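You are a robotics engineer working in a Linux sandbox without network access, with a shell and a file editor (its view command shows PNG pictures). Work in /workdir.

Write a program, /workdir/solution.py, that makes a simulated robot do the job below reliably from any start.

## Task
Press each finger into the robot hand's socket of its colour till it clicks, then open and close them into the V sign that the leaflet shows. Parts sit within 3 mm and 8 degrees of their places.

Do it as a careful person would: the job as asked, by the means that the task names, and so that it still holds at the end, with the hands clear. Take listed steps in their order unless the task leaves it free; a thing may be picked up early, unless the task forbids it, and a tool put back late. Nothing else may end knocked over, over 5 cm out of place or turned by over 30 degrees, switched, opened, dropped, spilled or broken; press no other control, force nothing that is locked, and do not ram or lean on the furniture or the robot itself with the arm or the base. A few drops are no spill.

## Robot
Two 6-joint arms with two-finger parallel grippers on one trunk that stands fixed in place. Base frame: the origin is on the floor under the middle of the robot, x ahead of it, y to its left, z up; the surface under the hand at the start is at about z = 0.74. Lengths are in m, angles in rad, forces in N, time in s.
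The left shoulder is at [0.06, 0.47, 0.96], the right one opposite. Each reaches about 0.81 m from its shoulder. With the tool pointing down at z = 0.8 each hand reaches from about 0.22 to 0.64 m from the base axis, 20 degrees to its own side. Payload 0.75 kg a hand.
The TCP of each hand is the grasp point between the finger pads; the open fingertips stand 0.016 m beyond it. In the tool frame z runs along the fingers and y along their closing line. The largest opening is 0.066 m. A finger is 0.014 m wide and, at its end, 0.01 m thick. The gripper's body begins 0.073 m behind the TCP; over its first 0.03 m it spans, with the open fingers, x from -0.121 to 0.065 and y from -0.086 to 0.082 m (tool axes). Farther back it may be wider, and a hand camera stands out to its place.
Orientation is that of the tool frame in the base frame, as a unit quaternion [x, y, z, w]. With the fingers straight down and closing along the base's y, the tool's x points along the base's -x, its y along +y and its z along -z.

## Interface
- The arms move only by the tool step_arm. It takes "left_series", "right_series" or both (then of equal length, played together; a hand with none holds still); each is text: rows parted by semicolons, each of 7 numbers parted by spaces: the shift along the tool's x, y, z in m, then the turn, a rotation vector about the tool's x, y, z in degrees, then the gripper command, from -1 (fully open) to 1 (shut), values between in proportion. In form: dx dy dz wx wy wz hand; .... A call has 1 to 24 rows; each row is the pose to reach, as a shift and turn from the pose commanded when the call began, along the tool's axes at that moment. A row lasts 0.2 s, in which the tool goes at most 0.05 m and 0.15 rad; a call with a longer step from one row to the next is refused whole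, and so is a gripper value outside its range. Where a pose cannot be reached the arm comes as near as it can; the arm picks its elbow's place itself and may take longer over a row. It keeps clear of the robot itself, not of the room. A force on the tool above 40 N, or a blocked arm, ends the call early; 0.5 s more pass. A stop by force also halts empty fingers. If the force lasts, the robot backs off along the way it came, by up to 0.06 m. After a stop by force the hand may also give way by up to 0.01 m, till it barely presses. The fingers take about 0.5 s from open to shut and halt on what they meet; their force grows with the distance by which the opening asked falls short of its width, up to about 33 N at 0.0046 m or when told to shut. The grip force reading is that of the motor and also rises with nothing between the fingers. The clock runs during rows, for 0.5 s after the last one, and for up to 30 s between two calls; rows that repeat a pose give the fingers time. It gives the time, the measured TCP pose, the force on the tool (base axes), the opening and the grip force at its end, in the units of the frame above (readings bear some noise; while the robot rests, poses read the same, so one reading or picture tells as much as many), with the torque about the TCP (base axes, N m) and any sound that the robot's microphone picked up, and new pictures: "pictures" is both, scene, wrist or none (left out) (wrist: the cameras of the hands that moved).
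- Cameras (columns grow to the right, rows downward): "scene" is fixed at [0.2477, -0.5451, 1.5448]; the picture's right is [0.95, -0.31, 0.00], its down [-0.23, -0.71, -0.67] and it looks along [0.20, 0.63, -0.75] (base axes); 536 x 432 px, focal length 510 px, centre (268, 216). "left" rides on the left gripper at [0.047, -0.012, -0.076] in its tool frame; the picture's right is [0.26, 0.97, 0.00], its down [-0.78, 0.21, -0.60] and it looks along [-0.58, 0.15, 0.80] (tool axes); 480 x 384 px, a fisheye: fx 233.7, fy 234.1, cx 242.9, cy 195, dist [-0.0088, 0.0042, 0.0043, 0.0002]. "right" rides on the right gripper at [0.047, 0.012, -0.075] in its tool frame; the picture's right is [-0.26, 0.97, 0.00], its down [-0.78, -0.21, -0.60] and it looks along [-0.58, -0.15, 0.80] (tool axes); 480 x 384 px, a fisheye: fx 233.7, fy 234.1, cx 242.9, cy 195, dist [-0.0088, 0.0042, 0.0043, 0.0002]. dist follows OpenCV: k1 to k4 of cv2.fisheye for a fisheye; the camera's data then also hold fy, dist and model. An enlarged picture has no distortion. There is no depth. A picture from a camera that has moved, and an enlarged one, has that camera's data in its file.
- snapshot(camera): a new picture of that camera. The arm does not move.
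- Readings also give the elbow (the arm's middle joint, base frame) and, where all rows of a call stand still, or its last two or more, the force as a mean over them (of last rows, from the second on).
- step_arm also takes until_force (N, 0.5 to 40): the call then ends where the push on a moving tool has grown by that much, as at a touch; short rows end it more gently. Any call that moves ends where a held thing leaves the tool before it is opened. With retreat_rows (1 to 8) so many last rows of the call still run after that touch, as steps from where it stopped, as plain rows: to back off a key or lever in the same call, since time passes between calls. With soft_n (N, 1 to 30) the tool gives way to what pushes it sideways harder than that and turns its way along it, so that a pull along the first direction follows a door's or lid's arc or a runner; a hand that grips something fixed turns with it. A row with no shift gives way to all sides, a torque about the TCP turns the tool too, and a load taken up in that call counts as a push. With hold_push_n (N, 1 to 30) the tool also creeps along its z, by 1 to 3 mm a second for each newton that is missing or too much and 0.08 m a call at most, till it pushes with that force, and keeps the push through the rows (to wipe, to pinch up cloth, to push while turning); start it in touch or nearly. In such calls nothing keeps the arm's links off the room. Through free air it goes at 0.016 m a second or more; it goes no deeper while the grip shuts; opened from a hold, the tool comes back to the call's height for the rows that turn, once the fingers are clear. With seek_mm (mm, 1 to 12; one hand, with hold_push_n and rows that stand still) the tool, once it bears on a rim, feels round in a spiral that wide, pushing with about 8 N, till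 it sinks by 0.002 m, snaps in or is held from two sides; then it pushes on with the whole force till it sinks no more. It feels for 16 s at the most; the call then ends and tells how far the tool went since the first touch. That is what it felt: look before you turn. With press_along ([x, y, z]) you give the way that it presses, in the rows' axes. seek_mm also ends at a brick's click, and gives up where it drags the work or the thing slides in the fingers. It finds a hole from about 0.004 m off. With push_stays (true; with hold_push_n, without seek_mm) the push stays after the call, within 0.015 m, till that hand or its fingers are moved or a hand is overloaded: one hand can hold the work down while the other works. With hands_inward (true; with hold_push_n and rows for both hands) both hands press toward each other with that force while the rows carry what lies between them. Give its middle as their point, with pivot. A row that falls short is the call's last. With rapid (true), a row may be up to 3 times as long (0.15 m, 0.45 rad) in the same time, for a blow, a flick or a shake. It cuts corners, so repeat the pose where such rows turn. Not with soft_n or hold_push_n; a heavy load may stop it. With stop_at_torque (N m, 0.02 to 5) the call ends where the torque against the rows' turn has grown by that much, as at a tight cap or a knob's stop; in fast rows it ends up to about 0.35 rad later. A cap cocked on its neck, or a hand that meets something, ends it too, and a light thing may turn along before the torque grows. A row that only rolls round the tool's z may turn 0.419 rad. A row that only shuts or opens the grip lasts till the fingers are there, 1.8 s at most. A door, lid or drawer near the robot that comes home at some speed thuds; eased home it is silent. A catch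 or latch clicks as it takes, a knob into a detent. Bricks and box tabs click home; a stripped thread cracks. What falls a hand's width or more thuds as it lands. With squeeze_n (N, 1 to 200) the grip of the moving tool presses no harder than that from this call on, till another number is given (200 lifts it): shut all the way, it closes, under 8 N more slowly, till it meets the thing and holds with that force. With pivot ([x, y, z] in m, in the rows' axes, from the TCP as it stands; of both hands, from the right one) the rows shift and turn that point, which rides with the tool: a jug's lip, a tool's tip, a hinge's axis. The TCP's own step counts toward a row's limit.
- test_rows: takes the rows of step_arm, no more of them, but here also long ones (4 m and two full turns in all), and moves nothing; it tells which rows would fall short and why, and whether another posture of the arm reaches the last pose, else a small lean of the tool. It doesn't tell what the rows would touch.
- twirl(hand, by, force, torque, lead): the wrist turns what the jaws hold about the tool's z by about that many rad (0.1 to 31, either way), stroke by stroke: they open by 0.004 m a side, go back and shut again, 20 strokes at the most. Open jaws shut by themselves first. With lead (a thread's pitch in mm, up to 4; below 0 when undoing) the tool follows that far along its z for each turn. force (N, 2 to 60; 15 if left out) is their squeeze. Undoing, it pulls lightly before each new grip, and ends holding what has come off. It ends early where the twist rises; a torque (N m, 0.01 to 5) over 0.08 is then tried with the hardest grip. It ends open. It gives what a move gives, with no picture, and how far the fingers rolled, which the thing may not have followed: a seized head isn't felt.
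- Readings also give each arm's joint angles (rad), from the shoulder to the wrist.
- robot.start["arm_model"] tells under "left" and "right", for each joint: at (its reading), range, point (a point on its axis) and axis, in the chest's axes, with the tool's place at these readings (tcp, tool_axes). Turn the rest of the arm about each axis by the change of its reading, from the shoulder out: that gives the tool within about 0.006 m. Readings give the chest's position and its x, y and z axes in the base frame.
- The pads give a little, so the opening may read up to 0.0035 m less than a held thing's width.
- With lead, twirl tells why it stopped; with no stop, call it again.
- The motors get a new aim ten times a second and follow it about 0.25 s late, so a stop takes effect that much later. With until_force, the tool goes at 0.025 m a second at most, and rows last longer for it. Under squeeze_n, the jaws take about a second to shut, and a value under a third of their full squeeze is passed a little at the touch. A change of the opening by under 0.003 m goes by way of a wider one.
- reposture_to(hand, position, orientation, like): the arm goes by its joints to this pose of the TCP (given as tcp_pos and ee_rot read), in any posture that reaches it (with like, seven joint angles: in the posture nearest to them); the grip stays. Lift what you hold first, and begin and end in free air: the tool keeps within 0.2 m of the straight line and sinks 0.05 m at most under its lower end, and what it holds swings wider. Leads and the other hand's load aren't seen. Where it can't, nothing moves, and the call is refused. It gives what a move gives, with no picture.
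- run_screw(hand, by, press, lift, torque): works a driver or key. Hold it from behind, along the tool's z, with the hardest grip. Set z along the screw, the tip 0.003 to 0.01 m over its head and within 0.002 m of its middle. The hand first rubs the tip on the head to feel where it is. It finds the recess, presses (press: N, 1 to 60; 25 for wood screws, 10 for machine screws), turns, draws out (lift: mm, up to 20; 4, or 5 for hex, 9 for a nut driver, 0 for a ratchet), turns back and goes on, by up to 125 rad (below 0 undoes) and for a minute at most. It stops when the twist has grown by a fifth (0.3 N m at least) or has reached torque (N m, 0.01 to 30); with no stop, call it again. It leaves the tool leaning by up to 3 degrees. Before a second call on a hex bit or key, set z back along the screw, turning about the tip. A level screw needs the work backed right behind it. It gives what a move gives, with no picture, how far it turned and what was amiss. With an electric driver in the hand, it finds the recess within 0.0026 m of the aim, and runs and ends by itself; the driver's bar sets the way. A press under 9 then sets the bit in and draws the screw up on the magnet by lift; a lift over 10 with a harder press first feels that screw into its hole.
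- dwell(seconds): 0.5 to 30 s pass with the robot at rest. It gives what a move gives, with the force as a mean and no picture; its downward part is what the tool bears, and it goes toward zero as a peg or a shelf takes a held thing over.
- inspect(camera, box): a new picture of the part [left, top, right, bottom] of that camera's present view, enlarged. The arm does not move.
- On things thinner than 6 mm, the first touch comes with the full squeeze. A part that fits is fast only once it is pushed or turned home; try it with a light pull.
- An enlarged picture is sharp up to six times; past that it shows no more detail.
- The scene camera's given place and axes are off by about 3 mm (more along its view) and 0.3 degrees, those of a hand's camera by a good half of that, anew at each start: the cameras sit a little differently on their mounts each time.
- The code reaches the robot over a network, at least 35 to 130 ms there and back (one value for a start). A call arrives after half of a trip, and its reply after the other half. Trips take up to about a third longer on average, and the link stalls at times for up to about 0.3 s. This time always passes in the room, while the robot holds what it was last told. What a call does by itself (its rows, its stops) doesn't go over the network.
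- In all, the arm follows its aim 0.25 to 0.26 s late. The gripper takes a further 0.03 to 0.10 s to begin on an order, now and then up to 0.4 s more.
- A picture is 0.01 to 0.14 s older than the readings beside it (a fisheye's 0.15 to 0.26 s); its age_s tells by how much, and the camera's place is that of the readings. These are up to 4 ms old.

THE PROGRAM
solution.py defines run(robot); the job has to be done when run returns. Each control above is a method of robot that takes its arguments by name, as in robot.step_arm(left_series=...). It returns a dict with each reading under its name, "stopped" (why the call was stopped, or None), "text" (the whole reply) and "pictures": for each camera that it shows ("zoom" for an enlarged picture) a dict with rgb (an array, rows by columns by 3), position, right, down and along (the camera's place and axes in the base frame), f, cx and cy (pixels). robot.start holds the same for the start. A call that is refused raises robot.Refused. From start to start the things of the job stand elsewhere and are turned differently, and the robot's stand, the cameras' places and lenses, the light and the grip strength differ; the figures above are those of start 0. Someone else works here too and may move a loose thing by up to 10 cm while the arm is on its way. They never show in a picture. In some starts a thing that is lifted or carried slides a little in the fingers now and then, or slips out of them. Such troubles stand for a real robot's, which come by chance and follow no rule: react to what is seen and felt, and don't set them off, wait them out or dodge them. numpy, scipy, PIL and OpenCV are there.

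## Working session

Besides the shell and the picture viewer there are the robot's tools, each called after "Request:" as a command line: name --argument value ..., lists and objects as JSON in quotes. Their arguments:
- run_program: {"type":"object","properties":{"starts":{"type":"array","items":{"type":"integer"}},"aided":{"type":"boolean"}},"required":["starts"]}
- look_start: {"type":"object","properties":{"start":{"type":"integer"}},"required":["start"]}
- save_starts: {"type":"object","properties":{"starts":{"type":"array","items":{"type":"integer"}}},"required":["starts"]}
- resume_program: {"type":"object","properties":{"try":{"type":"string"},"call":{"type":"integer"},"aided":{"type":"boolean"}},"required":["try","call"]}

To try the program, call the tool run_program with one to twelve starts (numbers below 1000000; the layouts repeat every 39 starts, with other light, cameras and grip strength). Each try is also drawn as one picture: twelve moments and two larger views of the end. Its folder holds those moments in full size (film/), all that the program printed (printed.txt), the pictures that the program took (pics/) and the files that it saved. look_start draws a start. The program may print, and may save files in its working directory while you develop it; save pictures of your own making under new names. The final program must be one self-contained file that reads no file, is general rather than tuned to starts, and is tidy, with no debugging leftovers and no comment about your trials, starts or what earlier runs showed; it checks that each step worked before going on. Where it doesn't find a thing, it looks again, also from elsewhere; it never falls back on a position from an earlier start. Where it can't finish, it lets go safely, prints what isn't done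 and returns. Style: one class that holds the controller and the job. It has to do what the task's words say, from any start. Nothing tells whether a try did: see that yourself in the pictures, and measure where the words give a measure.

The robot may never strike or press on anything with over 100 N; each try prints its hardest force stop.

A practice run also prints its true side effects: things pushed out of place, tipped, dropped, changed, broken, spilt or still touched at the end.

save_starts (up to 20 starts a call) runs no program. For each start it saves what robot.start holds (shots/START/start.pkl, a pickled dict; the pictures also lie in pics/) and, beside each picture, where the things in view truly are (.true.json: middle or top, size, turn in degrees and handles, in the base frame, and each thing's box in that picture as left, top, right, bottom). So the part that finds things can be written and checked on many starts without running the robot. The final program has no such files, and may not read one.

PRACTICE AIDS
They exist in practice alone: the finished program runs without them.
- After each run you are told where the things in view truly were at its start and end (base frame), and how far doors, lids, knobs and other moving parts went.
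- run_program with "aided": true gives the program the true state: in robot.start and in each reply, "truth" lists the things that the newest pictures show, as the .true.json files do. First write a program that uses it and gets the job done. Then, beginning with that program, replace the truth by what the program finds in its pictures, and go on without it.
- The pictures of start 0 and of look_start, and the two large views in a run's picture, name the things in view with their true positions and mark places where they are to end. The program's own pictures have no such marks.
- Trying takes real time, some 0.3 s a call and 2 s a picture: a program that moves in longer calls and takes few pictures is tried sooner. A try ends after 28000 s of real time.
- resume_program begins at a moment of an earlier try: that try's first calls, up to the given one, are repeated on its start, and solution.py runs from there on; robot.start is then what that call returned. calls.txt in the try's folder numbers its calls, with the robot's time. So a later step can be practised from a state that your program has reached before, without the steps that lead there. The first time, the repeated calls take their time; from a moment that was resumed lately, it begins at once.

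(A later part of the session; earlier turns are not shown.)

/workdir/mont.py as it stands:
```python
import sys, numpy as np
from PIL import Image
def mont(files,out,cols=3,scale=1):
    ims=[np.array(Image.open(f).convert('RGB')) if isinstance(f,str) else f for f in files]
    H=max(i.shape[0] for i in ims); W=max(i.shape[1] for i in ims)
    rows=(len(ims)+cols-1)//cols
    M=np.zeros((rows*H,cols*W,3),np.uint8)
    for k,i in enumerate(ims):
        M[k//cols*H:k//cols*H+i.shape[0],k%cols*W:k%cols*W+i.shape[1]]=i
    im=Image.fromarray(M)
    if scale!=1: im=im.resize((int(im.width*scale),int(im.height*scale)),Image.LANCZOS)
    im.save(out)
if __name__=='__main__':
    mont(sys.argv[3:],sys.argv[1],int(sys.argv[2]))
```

```bash
cd /workdir && cat src/p_plan.py src/q_moves.py
```

```text
    # ------------------------------------------------------------ what is where

    def reading(self, side):
        return pose(Rotation.from_quat(self.now[side + "_ee_rot"]).as_rotvec(), self.now[side + "_tcp_pos"])

    def joints(self, side):
        """An arm's joint angles: those of its motors and the errors learned so far."""
        return posture(self.arms[side], self.reading(side)) + self.belief[BELIEF[side]]

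    def tool(self, side):
        return links(self.arms[side], self.joints(side))[-1]

    def upright(self, name, belief):
        x, y, turn = belief[BELIEF[name]]
        return pose(Z * turn, (x, y, TABLE + STANDS[name][2]))

    def believe(self, name, T, millimetres, degrees):
        """Takes a stand's place afresh, with how far that may be off."""
        part = BELIEF[name]
        self.belief[part] = *T[:2, 3], heading(T) * DEG
        self.doubt[part], self.doubt[:, part] = 0, 0
        self.doubt[part, part] = np.diag([millimetres * MM, millimetres * MM, degrees * DEG]) ** 2
        self.frames[name] = self.upright(name, self.belief)

    def learn(self, side, name, focus):
        """A Kalman step on the arm's joint errors and a stand's place, from where the arm's camera has just seen it."""
        def surprise(belief):
            expected = inv(links(arm, motors + belief[BELIEF[side]])[-1]) @ self.upright(name, belief)
            return np.r_[carry(seen, point) - carry(expected, point), turn_of(seen @ inv(expected))]

        arm, motors = self.arms[side], posture(self.arms[side], self.reading(side))
        seen, point = inv(self.tool(side)) @ self.frames[name], carry(inv(self.frames[name]), focus)
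        part, belief, noise = BELIEF[name], self.belief, np.diag([2.5 * MM] * 3 + [0.8 * DEG] * 3) ** 2
        self.doubt[part, part] += np.diag([1.5 * MM, 1.5 * MM, 0.5 * DEG]) ** 2
        for _ in range(4):
            H = np.array([surprise(belief) - surprise(belief + d) for d in 1e-5 * np.eye(18)]).T * 1e5
            news, weigh = surprise(belief) + H @ (belief - self.belief), np.linalg.inv(H @ self.doubt @ H.T + noise)
            if news @ weigh @ news > 25:
                self.doubt[part, part] += np.diag([10 * MM, 10 * MM, 4 * DEG]) ** 2
            else:
                belief = self.belief + self.doubt @ H.T @ weigh @ news
        if belief is not self.belief:
            self.belief, self.doubt = belief, self.doubt - self.doubt @ H.T @ weigh @ H @ self.doubt
        self.level()
        self.frames[name] = self.tool(side) @ seen

    def frame(self, name):
        """The pose of a stand, the table or an arm's tool, as the latest look has corrected it."""
        return self.frames[name] @ self.tool(name) if name in SIDES else self.frames[name]

    def place_of(self, name):
        return self.frame(self.fingers[name].on) @ self.fingers[name].T

    def fence_in(self):
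        """Keeps the arms off the table, what lies beside the work and the leaflets that lean behind it."""
        corners = np.array(list(itertools.product((-1, 1), (-1, 1), (0,))))
        xy = np.vstack([carry(self.frames["hand"], corners * [0.07, 0.062, 0]),
                        carry(self.frames["holder"], corners * [0.115, 0.025, 0] + [0, 0.008, 0])]) / MM
        right, left = xy[:, 1].min() - 70, xy[:, 1].max() + 70
        leaflet = moved(shift(xy[:, 0].max() * MM + 0.01, 0, TABLE) @ spin(Y, 17), boxes((0, 300, -900, 900, 0, 300)))
        self.room = np.concatenate([leaflet, moved(shift(z=TABLE), boxes(
            (-300, 900, -900, 900, -100, 0), (230, 900, left, 900, 0, 80), (230, 900, -900, right, 0, 90)))])

    def level(self):
        """Drops the corrections of the latest looks, which hold only near the pose that they were taken from."""
        self.frames.update({name: self.upright(name, self.belief) for name in STANDS})
        self.frames.update({side: np.eye(4) for side in SIDES})

    def carried(self, side):
        """Boxes of a gripper and the finger that it holds, in its tool's frame."""
        load = [group for name, f in self.fingers.items() if f.on == side for group in finger_boxes(name, f.T, f.bends)]
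        return np.concatenate([gripper_boxes(HELD if load else self.opening[side]), *load])

    def arm_room(self, side, gap):
        return moved(self.frames[side], arm_boxes(self.arms[side], self.joints(side), self.carried(side)), gap)

    def obstacles(self, without=None, near=(), gap=8):
        """Boxes of all that stands on the table. Things get a gap in mm, unless a camera has them near."""
        groups = [self.room] + [moved(self.frames[name], shape, gap * (name not in near)) for name, (_, shape, _) in STANDS.items()]
        for name, f in self.fingers.items():
            if name != without and f.on not in SIDES:
                groups.append(moved(self.frame(f.on), np.concatenate(finger_boxes(name, f.T, f.bends)), gap * (f.on not in near)))
        return np.concatenate(groups)

    # ------------------------------------------------------------ planning

    def effort(self, side, poses):
        """The arm's strain over runs of tool poses (... x steps x 4 x 4); infinite where it can't go through them."""
        joints = posture(self.arms[side], np.asarray(poses))
        jumps = np.abs(np.diff(joints, axis=-2)).max((-1, -2), initial=0) > 1.2
        return np.where(jumps, np.inf, strain(self.arms[side], joints).max(-1))

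    def tightness(self, side, stages, obstacles):
        """A cost for how close the arm comes to obstacles in stages of (tool pose, boxes on the tool)."""
        arm, gap = self.arms[side], 20 * MM
        for T, carried in stages:
            gap = clearance(arm_boxes(arm, posture(arm, T), carried), obstacles, gap)
            if gap < 1.5 * MM:
                return np.inf
        return 6 * MM / gap - 0.3

    def blindness(self, side, T, opening, points, focus):
        """A cost for how little of these points, and most of those near the focus, an arm's camera would see."""
        mount, weight = self.mounts[side], 1 / (1 + ((points - focus) ** 2).sum(1) / 0.05 ** 2)
        seen = weight @ in_view(self.robot.start["pictures"][side], T @ mount, points, jaws(inv(mount), opening)) / weight.sum()
        return max(0.5 / seen - 0.8, 0) if seen > 0.15 else np.inf

    def rate(self, side, choices, stages, obstacles):
        """The grips with which an arm gets through stages(grip), a list of (tool pose, opening), best first."""
        options = [SimpleNamespace(side=side, grip=grip, stages=stages(grip)) for grip in choices]
        for option in options:
            option.cost = option.grip.cost / 2 + self.effort(side, [T for T, _ in option.stages])
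        return cheapest(options, lambda o: self.tightness(side, [(T, gripper_boxes(w)) for T, w in o.stages], obstacles), 200)

    def picks(self, name, side, choices):
        """Ways to take a finger from where it is."""
        def stages(grip):
            T = self.place_of(name) @ grip.T
            return [*[(B, OPEN) for B in backed(T, 0, 26)], *[(shift(z=up) @ T, HELD) for up in (0, 0.026)]]

        return self.rate(side, choices, stages, self.obstacles(name, near=[self.fingers[name].on]))

    def places(self, name, side, choices):
        """Ways to set a finger into its socket. A grip that can't press it home costs a second one."""
        def stages(grip):
            T = self.frames["hand"] @ FINGERS[name].socket @ grip.T
            return [*[(B, OPEN) for B in backed(T, 0, 24)], *[(shift(z=up) @ T, HELD) for up in (0, 0.02, 0.04)]]

        options = self.rate(side, choices, stages, self.obstacles(name, near=["hand"]))
        points, seat = carry(self.frames["hand"], HAND.point[::25]), (self.frames["hand"] @ FINGERS[name].socket)[:3, 3]
        for option in options:
            option.total += (1.5 * (not option.grip.presses) + 0.5 * (1 + option.stages[0][0][2, 2])
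                             + self.blindness(side, *option.stages[-2], points, seat))
        return sorted((o for o in options if np.isfinite(o.total)), key=lambda o: o.total)

    def meeting(self, give, take):
        """Where a finger can pass from one arm's grip to the other's, or None."""
        def judge(option):
            A, B = [arm_boxes(self.arms[o.side], posture(self.arms[o.side], option.T @ o.grip.T), gripper_boxes(OPEN))
                    for o in (give, take)]
            if min(clearance(A[-2:], B), clearance(A, B[-2:])) < 0.02:
                return np.inf
            return sum(self.tightness(o.side, [(T, gripper_boxes(OPEN)) for T in backed(option.T @ o.grip.T, 0, 70)], obstacles)
                       for o in (give, take))

        obstacles, places = self.obstacles(gap=35), MEETINGS @ inv(take.grip.T)
        cost = sum(self.effort(o.side, np.stack(backed(places @ o.grip.T, 0, 70), 1)) for o in (give, take))
        cost += np.linalg.norm(MEETINGS[:, :3, 3] - [0.38, 0, 0.98], axis=1) / 0.3
        best = cheapest([SimpleNamespace(T=places[i], cost=cost[i]) for i in np.argsort(cost)[:200]], judge)
        return best[0] if best else None

    def fetch_plan(self, name, starts, choices):
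        """The cheapest chain of grips from one of the starts into the socket, passing from arm to arm as needed."""
        def judge(pair):
            cost = squeeze_between(pair.start.grip.T, pair.next.grip.T)
            pair.meeting = self.meeting(pair.start, pair.next) if np.isfinite(cost) else None
            return cost + max(pair.meeting.total - 1, 0) if pair.meeting else np.inf

        plans = [SimpleNamespace(start=start, next=None, total=start.total + place.total)
                 for start in starts for place in self.places(name, start.side, [start.grip])]
        ends = []
        for passes in (1, 2, 3):
            limit = min((plan.total for plan in plans), default=np.inf)
            if limit < PASS * passes + 2:
                break
            if passes == 1:
                ends = [place for side in SIDES for place in self.places(name, side, choices)]
            else:
                ends = [SimpleNamespace(side=side, grip=grip, total=grip.cost / 2 + PASS + best.total, next=best.end)
                        for side in SIDES for grip in choices if grip.tilt % 30 == 0
                        for best in cheapest([SimpleNamespace(end=end, cost=end.total) for end in ends if end.side != side],
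                                             lambda o: squeeze_between(grip.T, o.end.grip.T))]
            pairs = [SimpleNamespace(start=start, next=end, cost=start.total + PASS + end.total)
                     for start in starts for end in ends if start.side != end.side]
            plans += cheapest([pair for pair in pairs if pair.cost < limit], judge)
        return min(plans, key=lambda plan: plan.total, default=None)

    def stroke_plan(self, name, families):
        """The best stroke of these families on a seated finger, with the arm to make it."""
        hand, bends = self.frames["hand"], self.fingers[name].bends
        obstacles = self.obstacles(name, near=["hand"])

        def judge(option):
            family, poses = option.family, option.poses
            if any(clearance(moved(poses[k], WRIST_BOXES), obstacles, 2 * MM) < 1.5 * MM for k in (4, 1)):
                return np.inf
            carried = gripper_boxes(option.opening)
            for k, (T, parts) in enumerate(zip(poses, family.parts)):
                touching = 1 < k < 6
                if clearance(moved(T, carried), np.concatenate(parts), 3 * MM) < (-3 if touching and family.away else 2) * MM:
                    return np.inf
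                if touching and not family.away and clearance(
                        moved(T, gripper_boxes(HELD)), np.concatenate(parts[:family.part]), 3 * MM) < 1.5 * MM:
                    return np.inf
            return self.tightness(option.side, [(T, carried) for T in poses], obstacles)

        options = []
        for family in families:
            path = np.linspace(bends, family.goal, 4)
            poses = hand @ np.stack([*stand_off(family, bends)[::-1], *map(family.at, path), *stand_off(family, family.goal)], 1)
            family.parts = [finger_boxes(name, hand @ FINGERS[name].socket, path[k]) for k in (0, 0, 0, 1, 2, 3, 3, 3)]
            for side in SIDES:
                cost = family.cost + self.effort(side, poses)
                options += [SimpleNamespace(side=side, family=family, index=i, poses=poses[i], opening=family.opening[i],
                                            cost=cost[i]) for i in np.flatnonzero(np.isfinite(cost))]
        return cheapest(options, judge, leeway=0.5)

    # ------------------------------------------------------------ moving

    def send(self, side, aims, **options):
        """Sends an arm's motors through these joint aims, one a row."""
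        arm, grip = self.arms[side], np.clip(1 - 2 * self.opening[side] / WIDE, -1, 1)
        aimed = {s: self.joints(s) + self.lead[s] for s in SIDES}
        first, *poses = [links(arm, aim - self.belief[BELIEF[side]])[-1] for aim in (aimed[side], *aims)]
        rows = [(*D[:3, 3], *turn_of(D) / DEG, grip) for D in inv(first) @ np.array(poses)]
        series = "; ".join(" ".join("%.5f" % value for value in row) for row in rows)
        self.now = self.robot.step_arm(**{side + "_series": series}, **options)
        aimed[side] = self.joints(side) if self.now["stopped"] else aims[-1]
        self.lead = {s: aimed[s] - self.joints(s) for s in SIDES}
        self.heard += [line for line in self.now["text"].splitlines() if line.startswith("heard")]
        if self.now["stopped"]:
            raise Setback("the %s arm met something" % side)

    def follow(self, side, path, **options):
        """Takes an arm along a path of joint angles, with its aim ahead by what friction and sag hold back."""
        arm = self.arms[side]
        for i in range(0, len(path), 20):
            at, aims = self.joints(side), []
            lead = self.lead[side] = np.clip(self.lead[side], *dead_band(arm, at))
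            for joints in path[i:i + 20]:
                lead, at = np.clip(lead + 8 * (joints - at), *dead_band(arm, joints)), joints
                aims.append(joints + lead)
            self.send(side, aims + aims[-1:], **options)

    def go(self, side, poses, step=12 * MM, tolerance=None, **options):
        """Moves the tool in straight lines through these poses, and tries again till it is within a tolerance of the last."""
        for _ in range(4 if tolerance else 1):
            path = [between(A, B, t) for A, B in zip([self.tool(side), *poses], poses)
                    for n in [1 + int(max(np.array(apart(A, B)) / (step, 4 * step)))] for t in np.arange(1, n + 1) / n]
            joints = posture(self.arms[side], np.array([self.tool(side), *path]))
            if np.abs(np.diff(joints, axis=0)).max() > 0.6 or np.isinf(strain(self.arms[side], joints[-1], spare=0)):
                raise Setback("the %s arm can't reach" % side)
            self.follow(side, joints[1:], **options)
            poses = poses[-1:]
            if tolerance and apart(self.tool(side), poses[0])[0] < tolerance:
                break

    def jaws_to(self, side, opening, squeeze=200):
        self.opening[side] = opening
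        self.send(side, [self.joints(side) + self.lead[side]] * 2, squeeze_n=squeeze)

    def way_out(self, side, T, carried, obstacles):
        """Tool poses that lead from T to open space, mostly backward and up."""
        def gap(P):
            joints = posture(arm, P)
            return clearance(arm_boxes(arm, joints, carried), obstacles) if np.isfinite(strain(arm, joints, 0.06)) else -np.inf

        arm, way = self.arms[side], []
        back = -T[:3, 2]
        moves = [10 * MM * unit(ahead + aside) for ahead in (back, Z) for aside in (0, X, -X, Y, -Y, Z)] + [-10 * MM * X]
        while gap(T) < ROOMY and len(way) < 16:
            T = max((shift(*move) @ T for move in moves), key=lambda P: gap(P) + 0.15 * (P - T)[:3, 3] @ (back + Z))
            way.append(T)
        return way

    def travel(self, side, T):
        """Takes an arm through open space to a pose, on a short way that keeps well clear."""
        def sampled(corners):
            counts = [1 + int(stride(b - a)) for a, b in zip(corners, corners[1:])]
            return np.vstack([np.linspace(a, b, n + 1)[1:] for a, b, n in zip(corners, corners[1:], counts)])

        def stride(change):
            return max(np.abs(change) @ (0.55, 0.55, 0.42, 0.15, 0.22, 0.06) / 0.04, np.abs(change).sum() / 0.13)

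        def gap(joints):
            return clearance(arm_boxes(arm, joints, carried), obstacles, 0.06)

        def judge(option):
            cost = 0.0
            for joints in sampled(option.corners)[:-1]:
                spare = gap(joints)
                if spare < least or links(arm, joints)[-1][0, 3] < nearest:
                    return np.inf
                cost += 2 * (1 - spare / 0.06) ** 2
            return cost

        arm, carried = self.arms[side], self.carried(side)
        obstacles = np.concatenate([self.obstacles(), self.arm_room(OTHER[side], 20)])
        poses = np.array([self.tool(side), T])
        ends = posture(arm, poses)
        least, nearest = min(ROOMY, *map(gap, ends)) - 4 * MM, min(0.32, *poses[:, 0, 3]) - 0.01
        options = []
        for size in np.linspace(0, 0.25, 300):
            raised = poses.copy()
            raised[:, :3, 3] += size * (self.chance.normal(0, 0.5, (2, 3)) + Z * self.chance.random((2, 1)))
            vias = posture(arm, raised)
            vias += self.chance.random((2, 1)) * min(4 * size, 0.5) * (vias[::-1] - vias) * [0, 0, 0, 1, 1, 1]
            corners = [ends[0], *vias, ends[1]]
            if size == 0 or np.isfinite(strain(arm, vias, 0.06)).all():
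                options.append(SimpleNamespace(corners=corners, cost=sum(map(stride, np.diff(corners, axis=0)))))
        best = cheapest(options, judge, leeway=2.0)
        if not best:
            raise Setback("no free way for the %s arm" % side)
        self.follow(side, sampled(best[0].corners))

    def withdraw(self, side):
        """Takes an arm from close to things out into open space."""
        obstacles = np.concatenate([self.obstacles(gap=0), self.arm_room(OTHER[side], 0)])
        way = self.way_out(side, self.tool(side), self.carried(side), obstacles)
        if way:
            self.go(side, way, 20 * MM)

    def park(self, side):
        if apart(self.tool(side), PARKED[side])[0] > 0.03:
            self.travel(side, PARKED[side])
```

```bash
cd /workdir && cat src/r_look.py src/s_fetch.py dev/aid.py tr.sh dev/off.py
```

```text
    # ------------------------------------------------------------ looking

    def close_up(self, side, focus):
        """An enlarged picture from an arm's camera, centred on a point."""
        lens = self.robot.start["pictures"][side]
        point = carry(inv(self.tool(side) @ self.mounts[side]), focus)
        half = np.clip(0.09 * lens["f"] / np.linalg.norm(point), 60, 125)
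        middle = np.clip(project(lens, point), half, np.array(lens["rgb"].shape[1::-1]) - half)
        box = [float(round(value)) for value in (*(middle - half), *(middle + half))]
        return {**self.robot.inspect(camera=side, box=box)["pictures"]["zoom"], "pose": self.tool(side) @ self.mounts[side]}

    def shown(self, frames, fingers):
        """(body, pose) pairs of the stands among these frames, and of these fingers."""
        pairs = [(STANDS[name][0], T) for name, T in frames.items() if name in STANDS]
        for name, f in fingers.items():
            pairs += zip(FINGERS[name].bodies, segments(name, frames[f.on] @ f.T, f.bends))
        return pairs

    def match(self, picture, focus, loose, search=False):
        """Fits the loose frames and fingers to a picture, turning them about the focus.

        loose tells for each how far it may be off: in degrees, in mm and, for a finger, in degrees at its hinges.
        """
        def state(x):
            frames, fingers = dict(before), dict(inside)
            for name in sorted(loose, key=FINGERS.__contains__):
                turn, slide, bends = np.split(x[slots[name]:][:len(spreads[name])] * spreads[name], [3, 6])
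                nudge = shift(*focus) @ pose(turn * DEG, slide * MM) @ shift(*-focus)
                if name in FINGERS:
                    f, base = fingers[name], before[fingers[name].on]
                    fingers[name] = SimpleNamespace(on=f.on, T=inv(base) @ nudge @ base @ f.T, bends=f.bends + bends)
                else:
                    frames[name] = nudge @ before[name]
            return frames, fingers

        def build(x):
            frames, fingers = state(x)
            wanted = {name: T for name, T in frames.items() if name in loose or name not in STANDS or name in bearers}
            return [(thing, camera @ T) for thing, T in self.shown(wanted, fingers)]

        camera, before = inv(picture["pose"]), {name: self.frame(name) for name in self.frames}
        inside = {name: f for name, f in self.fingers.items() if name in loose or f.on in loose}
        bearers = {f.on for f in inside.values()}
        spreads = {name: np.repeat(s, (3, 3, len(FINGERS[name].lengths) if name in FINGERS else 0)[:len(s)])
                   for name, s in loose.items()}
        slots = dict(zip(spreads, np.cumsum([0, *map(len, spreads.values())])))
        rest = {name: f for name, f in self.fingers.items() if name not in inside and f.on in SIDES}
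        blockers = self.shown({side: before[side] for side in SIDES}, rest)
        blockers += [jaw for side in SIDES for jaw in jaws(before[side], self.now[side + "_grip_width"])]
        view = SimpleNamespace(picture=picture, build=build, blockers=[(thing, camera @ T) for thing, T in blockers],
                               size=sum(map(len, spreads.values())))
        result = fit(view, search)
        result.view, result.spread, (result.frames, result.fingers) = view, np.concatenate([*spreads.values()]), state(result.x)
        return result

    def adopt(self, result):
        self.fingers.update(result.fingers)
        self.frames.update({name: T @ inv(self.tool(name)) if name in SIDES else T for name, T in result.frames.items()})

    def look(self, side, focus, loose, search=False):
        """Corrects the loose frames and fingers by a picture from an arm's camera."""
        result = self.match(self.close_up(side, focus), focus, loose, search)
        if result.share < FOUND:
            raise Setback("the %s camera doesn't find the %s" % (side, " and ".join(loose)))
        self.adopt(result)
        return result

    # ------------------------------------------------------------ from the holder into the hand

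    def come_near(self, side, anchor, poses, focus):
        """Brings the tool from afar to the last of these poses and corrects their anchor frame on the way.

        The poses and the focus, which the camera is to watch, are given in the anchor's frame.
        """
        obstacles = np.concatenate([self.obstacles(), self.arm_room(OTHER[side], 0)])
        base = self.frame(anchor)
        way = [inv(base) @ T for T in self.way_out(side, base @ poses[0], self.carried(side), obstacles)[::-1]] + poses
        self.travel(side, base @ way[0])
        self.look(side, carry(base, focus), {anchor: (3, 7)}, search=True)
        if anchor in STANDS:
            self.learn(side, anchor, carry(base, focus))
        for leg in way[:-len(poses)], poses:
            if leg:
                self.go(side, [self.frame(anchor) @ T for T in leg])
                self.look(side, carry(self.frame(anchor), focus), {anchor: (1, 2)})

    def home_in(self, side, target, focus, loose, tolerance):
        """Moves to target() and looks again, till the tool is within a tolerance of what the picture then asks for."""
        for _ in range(4):
            self.go(side, [target()], 6 * MM, tolerance)
            self.look(side, focus, loose)
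            if apart(self.tool(side), target())[0] < 1.5 * tolerance:
                return

    def take(self, name, side, grip):
        """Closes an arm's jaws on a finger."""
        anchor = self.fingers[name].on
        self.jaws_to(side, OPEN)
        T = self.fingers[name].T @ grip.T
        self.come_near(side, anchor, backed(T, 26), T[:3, 3])
        focus, loose = carry(self.frame(anchor), T[:3, 3]), {anchor: (1, 2), name: (2, 0.7, 3)}
        self.look(side, focus, loose)
        for back in (18, 0):
            self.home_in(side, lambda: backed(self.place_of(name) @ grip.T, back)[0], focus, loose, 1.0 * MM)
        self.jaws_to(side, SHUT)
        if not 14 * MM < self.now[side + "_grip_width"] < 20 * MM:
            raise Setback("the grip on the %s finger failed" % name)
        f = self.fingers[name]
        f.on, f.T = side, inv(self.tool(side)) @ self.place_of(name)

    def check_hold(self, name, spread):
        side = self.fingers[name].on
        if self.now[side + "_grip_width"] < 12 * MM:
            raise Setback("the %s finger slipped out" % name)
        self.look(side, self.tool(side)[:3, 3], {name: spread}, search=True)

    def let_go(self, side):
        self.jaws_to(side, OPEN)
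        self.go(side, backed(self.tool(side), 26))
        self.withdraw(side)
        self.level()

    def pick(self, name, option):
        side = option.side
        self.park(OTHER[side])
        self.take(name, side, option.grip)
        self.go(side, [shift(z=26 * MM) @ self.tool(side)], 6 * MM)
        self.withdraw(side)
        self.level()
        self.check_hold(name, (3, 2, 4))

    def pass_on(self, name, plan):
        giver, taker = plan.start.side, plan.next.side
        self.park(taker)
        self.travel(giver, plan.meeting.T @ plan.start.grip.T)
        self.check_hold(name, (2, 1, 3))
        self.take(name, taker, plan.next.grip)
        self.let_go(giver)
        self.check_hold(name, (3, 2, 4))

    def set_in(self, name):
        """Lowers a held finger into its socket."""
        def above(height):
            return self.frames["hand"] @ socket @ shift(z=height * MM) @ inv(self.fingers[name].T)

        side, socket = self.fingers[name].on, FINGERS[name].socket
        self.park(OTHER[side])
        self.come_near(side, "hand", [inv(self.frames["hand"]) @ above(40)], socket[:3, 3])
        focus, loose = carry(self.frames["hand"], socket[:3, 3]), {"hand": (1, 2), name: (1.5, 1, 2)}
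        self.look(side, focus, loose)
        for height, tolerance in ((26, 1.2), (17, 0.7)):
            self.home_in(side, lambda: above(height), focus, loose, tolerance * MM)
        for height in (10, 4):
            self.go(side, [above(height)], 2 * MM)
            self.look(side, focus, loose)

    def offset(self, name):
        """A finger's pose relative to its seat."""
        return inv(self.frames["hand"] @ FINGERS[name].socket) @ self.place_of(name)

    def press(self, name):
        """Presses a held finger down its socket till it clicks."""
        side, arm = self.fingers[name].on, self.arms[self.fingers[name].on]
        focus = carry(self.frames["hand"], FINGERS[name].socket[:3, 3])
        self.heard.clear()
        for _ in range(9):
            aim = links(arm, self.joints(side) + self.lead[side])[-1]
            self.send(side, [posture(arm, shift(*-down * MM * self.frames["hand"][:3, 2]) @ aim) for down in (1.5, 3, 3)])
            self.look(side, focus, {"hand": (1, 2), name: (1.5, 1, 2)})
            if any("snap" in sound for sound in self.heard):
                break
        else:
            raise Setback("the %s finger didn't click" % name)

    def release(self, name):
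        """Leaves a held finger in its socket."""
        f = self.fingers[name]
        side, arm, at = f.on, self.arms[f.on], self.joints(f.on)
        self.send(side, [at + np.mean(dead_band(arm, at), 0)] * 2)
        f.on, f.T = "hand", inv(self.frames["hand"]) @ self.place_of(name)
        self.let_go(side)
        self.clicked.add(name) if any("snap" in sound for sound in self.heard) else None
        if name in self.clicked:
            f.T = FINGERS[name].socket

    def held_as(self, name):
        f = self.fingers[name]
        grip = min(grips(name, f.bends), key=lambda g: np.dot(apart(g.T, inv(f.T)), (100, 3)))
        grip.T = inv(f.T)
        return SimpleNamespace(side=f.on, grip=grip, total=0.0)

    def fetch(self, name, plan):
        self.pick(name, plan.start)
        for _ in range(5):
            plan = self.fetch_plan(name, [self.held_as(name)], grips(name, self.fingers[name].bends))
            if plan is None:
                raise Setback("no way to set the %s finger in" % name)
            if plan.next is None:
                break
            self.pass_on(name, plan)
        self.heard.clear()
        self.set_in(name)
        if plan.start.grip.presses and not self.heard:
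            self.press(name)
        self.release(name)
"dev wrapper: tracing, overlays, truth"
import glob as _g, sys, os, pickle, time, traceback, linecache
sys.path.insert(0,'/workdir/dev'); sys.path.insert(0,'/workdir')
_src=''.join(open(f).read() for f in sorted(_g.glob('/workdir/src/*.py')))
linecache.cache['SOL']=(len(_src),None,_src.splitlines(True),'SOL')
exec(compile(_src,'SOL','exec'))
np.set_printoptions(precision=4, suppress=True, linewidth=250)
def pr(T): return '(%s mm, %s deg)'%(np.round(T[:3,3]*1000,1),np.round(np.degrees(turn_of(T)),1))
def overlay(pic,scene,blockers=(),scale=1.25):
    e=visible_edges(pic,scene,blockers,most=3000); im=cv2.resize(pic['rgb'],None,fx=scale,fy=scale,interpolation=cv2.INTER_CUBIC)
    for p,n,c,r in zip(e.pixel,e.normal,e.channel,e.rise):
        q=(p+0.5)*scale-0.5; t=np.array([n[1],-n[0]])*1.2
        col=(0,255,255) if c!=WHITE else ((255,0,255) if r==0 else (0,255,0))
        cv2.line(im,tuple(np.round((q-t)*16).astype(int)),tuple(np.round((q+t)*16).astype(int)),col,1,cv2.LINE_AA,4)
    return im
def tilt(T): return int(round(np.degrees(np.arccos(np.clip(-T[2,2],-1,1)))))
def stilt(g):
    z=g.T[:3,2]; return int(round(np.degrees(np.arctan2(z[1] if abs(g.T[0,1])>0.7 else -z[0],-z[2]))))
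def gs(o): return '%s%s%d%s%d'%(o.side[0].upper(),o.grip.kind[0],o.grip.part,'x' if o.grip.sideways else 'y',stilt(o.grip))+('' if o.grip.presses else '*')
def ps(p):
    if p is None: return 'NONE'
    out=gs(p.start); n=p.next
    while n is not None: out+='>'+gs(n); n=getattr(n,'next',None)
    return '%.1f %s'%(p.total,out)
WORD=dict(blue='little finger',red='index finger',green='ring finger',yellow='long finger',orange='thumb')
LOG=open('trace.txt','w') if os.getcwd()!='/workdir' else sys.stdout
def log(*a): print(*a,file=LOG,flush=True)
class Spy:
    "counts calls, keeps truth"
    def __init__(s,robot):
        s.r=robot; s.start=robot.start; s.Refused=getattr(robot,'Refused',Exception); s.n=0; s.truth={}; s.note(robot.start)
    def note(s,r):
        for t in r.get('truth',[]) or []: s.truth[t['name']]=t
    def __getattr__(s,name):
        def f(**k):
            r=getattr(s.r,name)(**k); s.n+=1; s.note(r)
            extra=[l[:230] for l in r['text'].split('\n') if not l.startswith(('left_','right_','clock','chest','truth','right joints','left joints','stops so')) and 'f, cx and cy' not in l and l.strip()]
            if name=='step_arm':
                h='left' if 'left_series' in k else 'right'
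                log('  #%d t=%.0f %s rows %d p'%(s.n,r['clock'],h[0].upper(),k[h+'_series'].count(';')+1),np.array(r[h+'_tcp_pos']),'F',r[h+'_force'],'w %.1f'%(r[h+'_grip_width']*1000),'ff',r[h+'_finger_force'],*extra)
            elif extra: log('  #%d'%s.n,name,*extra)
            return r
        return f
def traced(cls,names):
    for n in names:
        def wrap(n=n,f=getattr(cls,n)):
            def g(s,*a,**k):
                log('>',n,*[x for x in a if isinstance(x,(str,int,float))],'[call %d]'%s.robot.n); return f(s,*a,**k)
            return g
        if hasattr(cls,n): setattr(cls,n,wrap())
class Dev(Job):
    nov=0
    def match(s,picture,focus,loose,search=False):
        s.nov+=1
        pickle.dump(dict(picture={k:v for k,v in picture.items() if k!='gradients'},focus=focus,loose=loose,search=search,frames=s.frames,fingers=s.fingers,now={k:v for k,v in s.now.items() if k not in('pictures','truth')},truth=s.robot.truth,opening=s.opening,belief=s.belief,mounts=s.mounts,arms=s.arms),open('lk%03d.pkl'%s.nov,'wb'))
        t=time.time(); r=Job.match(s,picture,focus,loose,search); p,build,bl=r.view.picture,r.view.build,r.view.blockers
        cv2.imwrite('ov%03d.jpg'%s.nov,overlay(p,build(r.x),bl)[...,::-1],[cv2.IMWRITE_JPEG_QUALITY,88])
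        log('  ov%03d'%s.nov,'+'.join(loose),'S'*search,'share %.2f n %d'%(r.share,r.found),'x',' '.join('%.1f'%v for v in r.x*r.spread),'| err',' '.join('%.1f'%v for v in r.error*r.spread),'%.1fs'%(time.time()-t))
        return r
    def look(s,side,focus,loose,search=False):
        r=Job.look(s,side,focus,loose,search)
        for n in loose:
            if n in STANDS and 'printed robot hand' in s.robot.truth:
                t=s.robot.truth['printed robot hand' if n=='hand' else 'finger holder']; T=shift(*t['centre'][:2],TABLE+STANDS[n][2])@spin(Z,t['yaw'])@shift(y=-0.008*(n=='holder'))
                E=inv(s.tool(side))@T@inv(s.frames[n])@s.tool(side)
                if search: log('       toolerr',side,pr(E),'q',s.joints(side).round(2))
            if n in FINGERS:
                t=[s.robot.truth.get(WORD[n]+x,{}).get('now') for x in(' link',' tip')]
                log('      ',n,s.fingers[n].on,'bends',s.fingers[n].bends.round(1),'true',t,*(['seat',pr(s.offset(n))] if 'hand' in loose else []))
        return r
    def learn(s,side,name,focus):
        Job.learn(s,side,name,focus); log('       learnt',side,(s.belief[BELIEF[side]]/DEG).round(1),name,(s.belief[BELIEF[name]]/[MM,MM,DEG]).round(1))
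    def send(s,side,aims,**k):
        q0,l0=s.joints(side),s.lead[side].copy()
        try: Job.send(s,side,aims,**k)
        finally: pickle.dump((side,q0,l0,np.array(aims),s.joints(side),s.now[side+'_force'],s.robot.n,k),open('sends.pkl','ab'))
    def fetch_plan(s,name,starts,choices):
        t=time.time(); p=Job.fetch_plan(s,name,starts,choices); log('plan',name,ps(p),'%.0fs'%(time.time()-t)); return p
    def from_truth(s):
        for side in SIDES:
            s.send(side,[s.joints(side)])
        th=s.robot.truth
        if 'printed robot hand' not in th or 'printed thumb' not in th: s.robot.snapshot(camera='scene')
        H=th['printed robot hand']; T=th['printed thumb']
        s.believe('hand',shift(*H['centre'][:2],0.896)@spin(Z,H['yaw']),4,1.5); s.believe('holder',shift(*T['centre'][:2],0.776)@spin(Z,T['yaw']),4,1.5)
        log('mounts',[pr(inv(s.reading(h))@s.reading(h)@s.mounts[h]) for h in SIDES])
        for n,f in FINGERS.items():
            c=n in('blue','yellow')
            s.fingers[n]=SimpleNamespace(on='holder',T=f.slot@spin(X,3*c),bends=np.full(len(f.lengths),85.*c))
        s.fence_in()
traced(Dev,['travel','withdraw','park','come_near','home_in','take','check_hold','let_go','pick','pass_on','set_in','press','release'])

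def replay(run,n):
    import glob
    d=pickle.load(open(glob.glob('/workdir/runs/%s*/lk%03d.pkl'%(run,n))[0],'rb'))
    j=Job.__new__(Job); j.frames,j.fingers,j.now,j.opening=d['frames'],d['fingers'],d['now'],d['opening']; j.belief,j.mounts,j.arms=d['belief'],d['mounts'],d['arms']
    return j,SimpleNamespace(**d)
def show(r):
    p,build,bl=r.view.picture,r.view.build,r.view.blockers; return overlay(p,build(r.x),bl)
#!/bin/bash
# tr.sh RUN [from-regex]: compact trace
d=$(ls -d /workdir/runs/$1* | head -1)
grep -v '^  #.*rows.*ff [0-9.-]*$' $d/trace.txt | grep -v '^> \(travel\|park\|withdraw\|home_in\|come_near\)' | sed 's/ | err.*$//' | grep -v '^ *~*^*~*$\|aid.py\|log(' | cut -c1-${W:-200}
"offline world from truth"
import glob as _g, sys
sys.path.insert(0,'/workdir/dev'); sys.path.insert(0,'/workdir')
exec(compile(''.join(open(f).read() for f in sorted(_g.glob('/workdir/src/*.py'))),'SOL','exec'))
import pickle,time
from layouts import layout
from mont import mont
np.set_printoptions(precision=4, suppress=True, linewidth=170)
def pr(T): return '(%s mm, %s deg)'%(np.round(T[:3,3]*1000,1),np.round(np.degrees(turn_of(T)),1))
def truth_frames(th):
    H=th['printed robot hand']; T=th['printed thumb']
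    return shift(*H['centre'][:2],0.896)@spin(Z,H['yaw']), shift(*T['centre'][:2],0.776)@spin(Z,T['yaw'])
def world(s):
    j=Job(SimpleNamespace(start=pickle.load(open(f'/workdir/shots/{s}/start.pkl','rb'))))
    j.frames['hand'],j.frames['holder']=truth_frames(layout(s))
    for n,f in FINGERS.items():
        c=n in('blue','yellow')
        j.fingers[n]=SimpleNamespace(on='holder',T=f.slot@spin(X,3*c),bends=np.full(len(f.lengths),85.*c))
    j.fence_in(); return j
def tilt(T): return int(round(np.degrees(np.arccos(np.clip(-T[2,2],-1,1)))))
def stilt(g):
    z=g.T[:3,2]; return int(round(np.degrees(np.arctan2(z[1] if abs(g.T[0,1])>0.7 else -z[0],-z[2])))) 
def gs(o): return '%s%s%d%s%d'%(o.side[0].upper(),o.grip.kind[0],o.grip.part,'x' if o.grip.sideways else 'y',stilt(o.grip))+('' if o.grip.presses else '*')
```

Request:
run_program --starts '[20]' --aided true

```text
start 20: the program ran to its end; ended at 288 s after 190 calls; force stops 0; side effects: none; picture: runs/018_start20/film.png
truly, at the start (base frame, m): printed robot hand middle [0.4, 0.079, 0.818], turned -19.0 degrees; printed index finger middle [0.324, -0.137, 0.78], turned -66.0 degrees; printed long finger middle [0.379, -0.263, 0.78], turned -66.0 degrees; printed ring finger middle [0.361, -0.221, 0.78], turned -66.0 degrees; printed little finger middle [0.305, -0.095, 0.78], turned -66.0 degrees; printed thumb middle [0.343, -0.179, 0.78], turned -66.0 degrees; ring finger tip middle [0.358, -0.214, 0.852], turned to 0.0 degrees (shut 0.0, open 95.0); ring finger link middle [0.36, -0.218, 0.814], turned to 0.0 degrees (shut 0.0, open 95.0); index finger tip middle [0.329, -0.147, 0.85], turned to 0.0 degrees (shut 0.0, open 95.0); long finger link middle [0.358, -0.272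, 0.795], turned to 85.0 degrees (shut 0.0, open 95.0); thumb tip middle [0.343, -0.179, 0.82], turned to 0.0 degrees (shut 0.0, open 95.0); long finger tip middle [0.336, -0.284, 0.777], turned to 85.0 degrees (shut 0.0, open 95.0); index finger link middle [0.326, -0.14, 0.814], turned to 0.0 degrees (shut 0.0, open 95.0); finger holder middle [0.35, -0.175, 0.758], turned -66.0 degrees; little finger link middle [0.289, -0.102, 0.795], turned to 85.0 degrees (shut 0.0, open 95.0); green plug middle [0.291, 0.235, 0.746], turned 180.0 degrees
truly, at the end (base frame, m): printed robot hand middle [0.4, 0.079, 0.818], turned -19.0 degrees; printed index finger middle [0.323, -0.137, 0.78], turned -67.0 degrees; printed long finger middle [0.41, 0.076, 0.902], turned -19.0 degrees; printed ring finger middle [0.388, 0.084, 0.9], turned -18.0 degrees; printed little finger middle [0.365, 0.091, 0.9], turned -19.0 degrees; printed thumb middle [0.341, -0.179, 0.78], turned -67.0 degrees; ring finger tip middle [0.38, 0.083, 0.972], turned to 0.0 degrees (shut 0.0, open 95.0); ring finger link middle [0.385, 0.083, 0.935], turned to 3.5 degrees (shut 0.0, open 95.0); little finger link middle [0.359, 0.075, 0.916], turned to 85.3 degrees (shut 0.0, open 95.0); long finger link middle [0.403, 0.054, 0.915], turned to 89.8 degrees (shut 0.0, open 95.0); little finger tip middle [0.355, 0.057, 0.904], turned to 85.0 degrees (shut 0.0, open 95.0); long finger tip middle [0.398, 0.031, 0.895], turned to 85.0 degrees (shut 0.0, open 95.0); yellow plug middle [0.381, 0.227, 0.746], turned 180.0 degrees; blue plug middle [0.426, 0.252, 0.746], turned 180.0 degrees; red plug middle [0.336, 0.262, 0.746], turned 180.0 degrees; green plug middle [0.291, 0.235, 0.746], turned 180.0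 degrees
truly, parts that move: ring finger tip turns from 0 (shut) to 95 (open) degrees: 0 at the start, 0 to 0.2 on the way, 0 at the end; ring finger link turns from 0 (shut) to 95 (open) degrees: 0 at the start, 0 to 3.5 on the way, 3.5 at the end; index finger tip turns from 0 (shut) to 95 (open) degrees: 0 at the start, 0 to 0 on the way, 0 at the end; long finger link turns from 0 (shut) to 95 (open) degrees: 85 at the start, 85 to 89.8 on the way, 89.8 at the end; thumb tip turns from 0 (shut) to 95 (open) degrees: 0 at the start, 0 to 0 on the way, 0 at the end; long finger tip turns from 0 (shut) to 95 (open) degrees: 85 at the start, 85 to 85 on the way, 85 at the end; index finger link turns from 0 (shut) to 95 (open) degrees: 0 at the start, 0 to 0 on the way, 0 at the end; little finger link turns from 0 (shut) to 95 (open) degrees: 85 at the start, 85 to 85.8 on the way, 85.3 at the end
blue 2.9 Rk1x25*
clicked {'blue'}
yellow 5.1 Rk1x15*
clicked {'blue'}
green 4.8 Re2y33*>Lk1x-100
clicked {'green', 'blue'}
red 6.3 Le2y-28*
Setback('no free way for the left arm')
```

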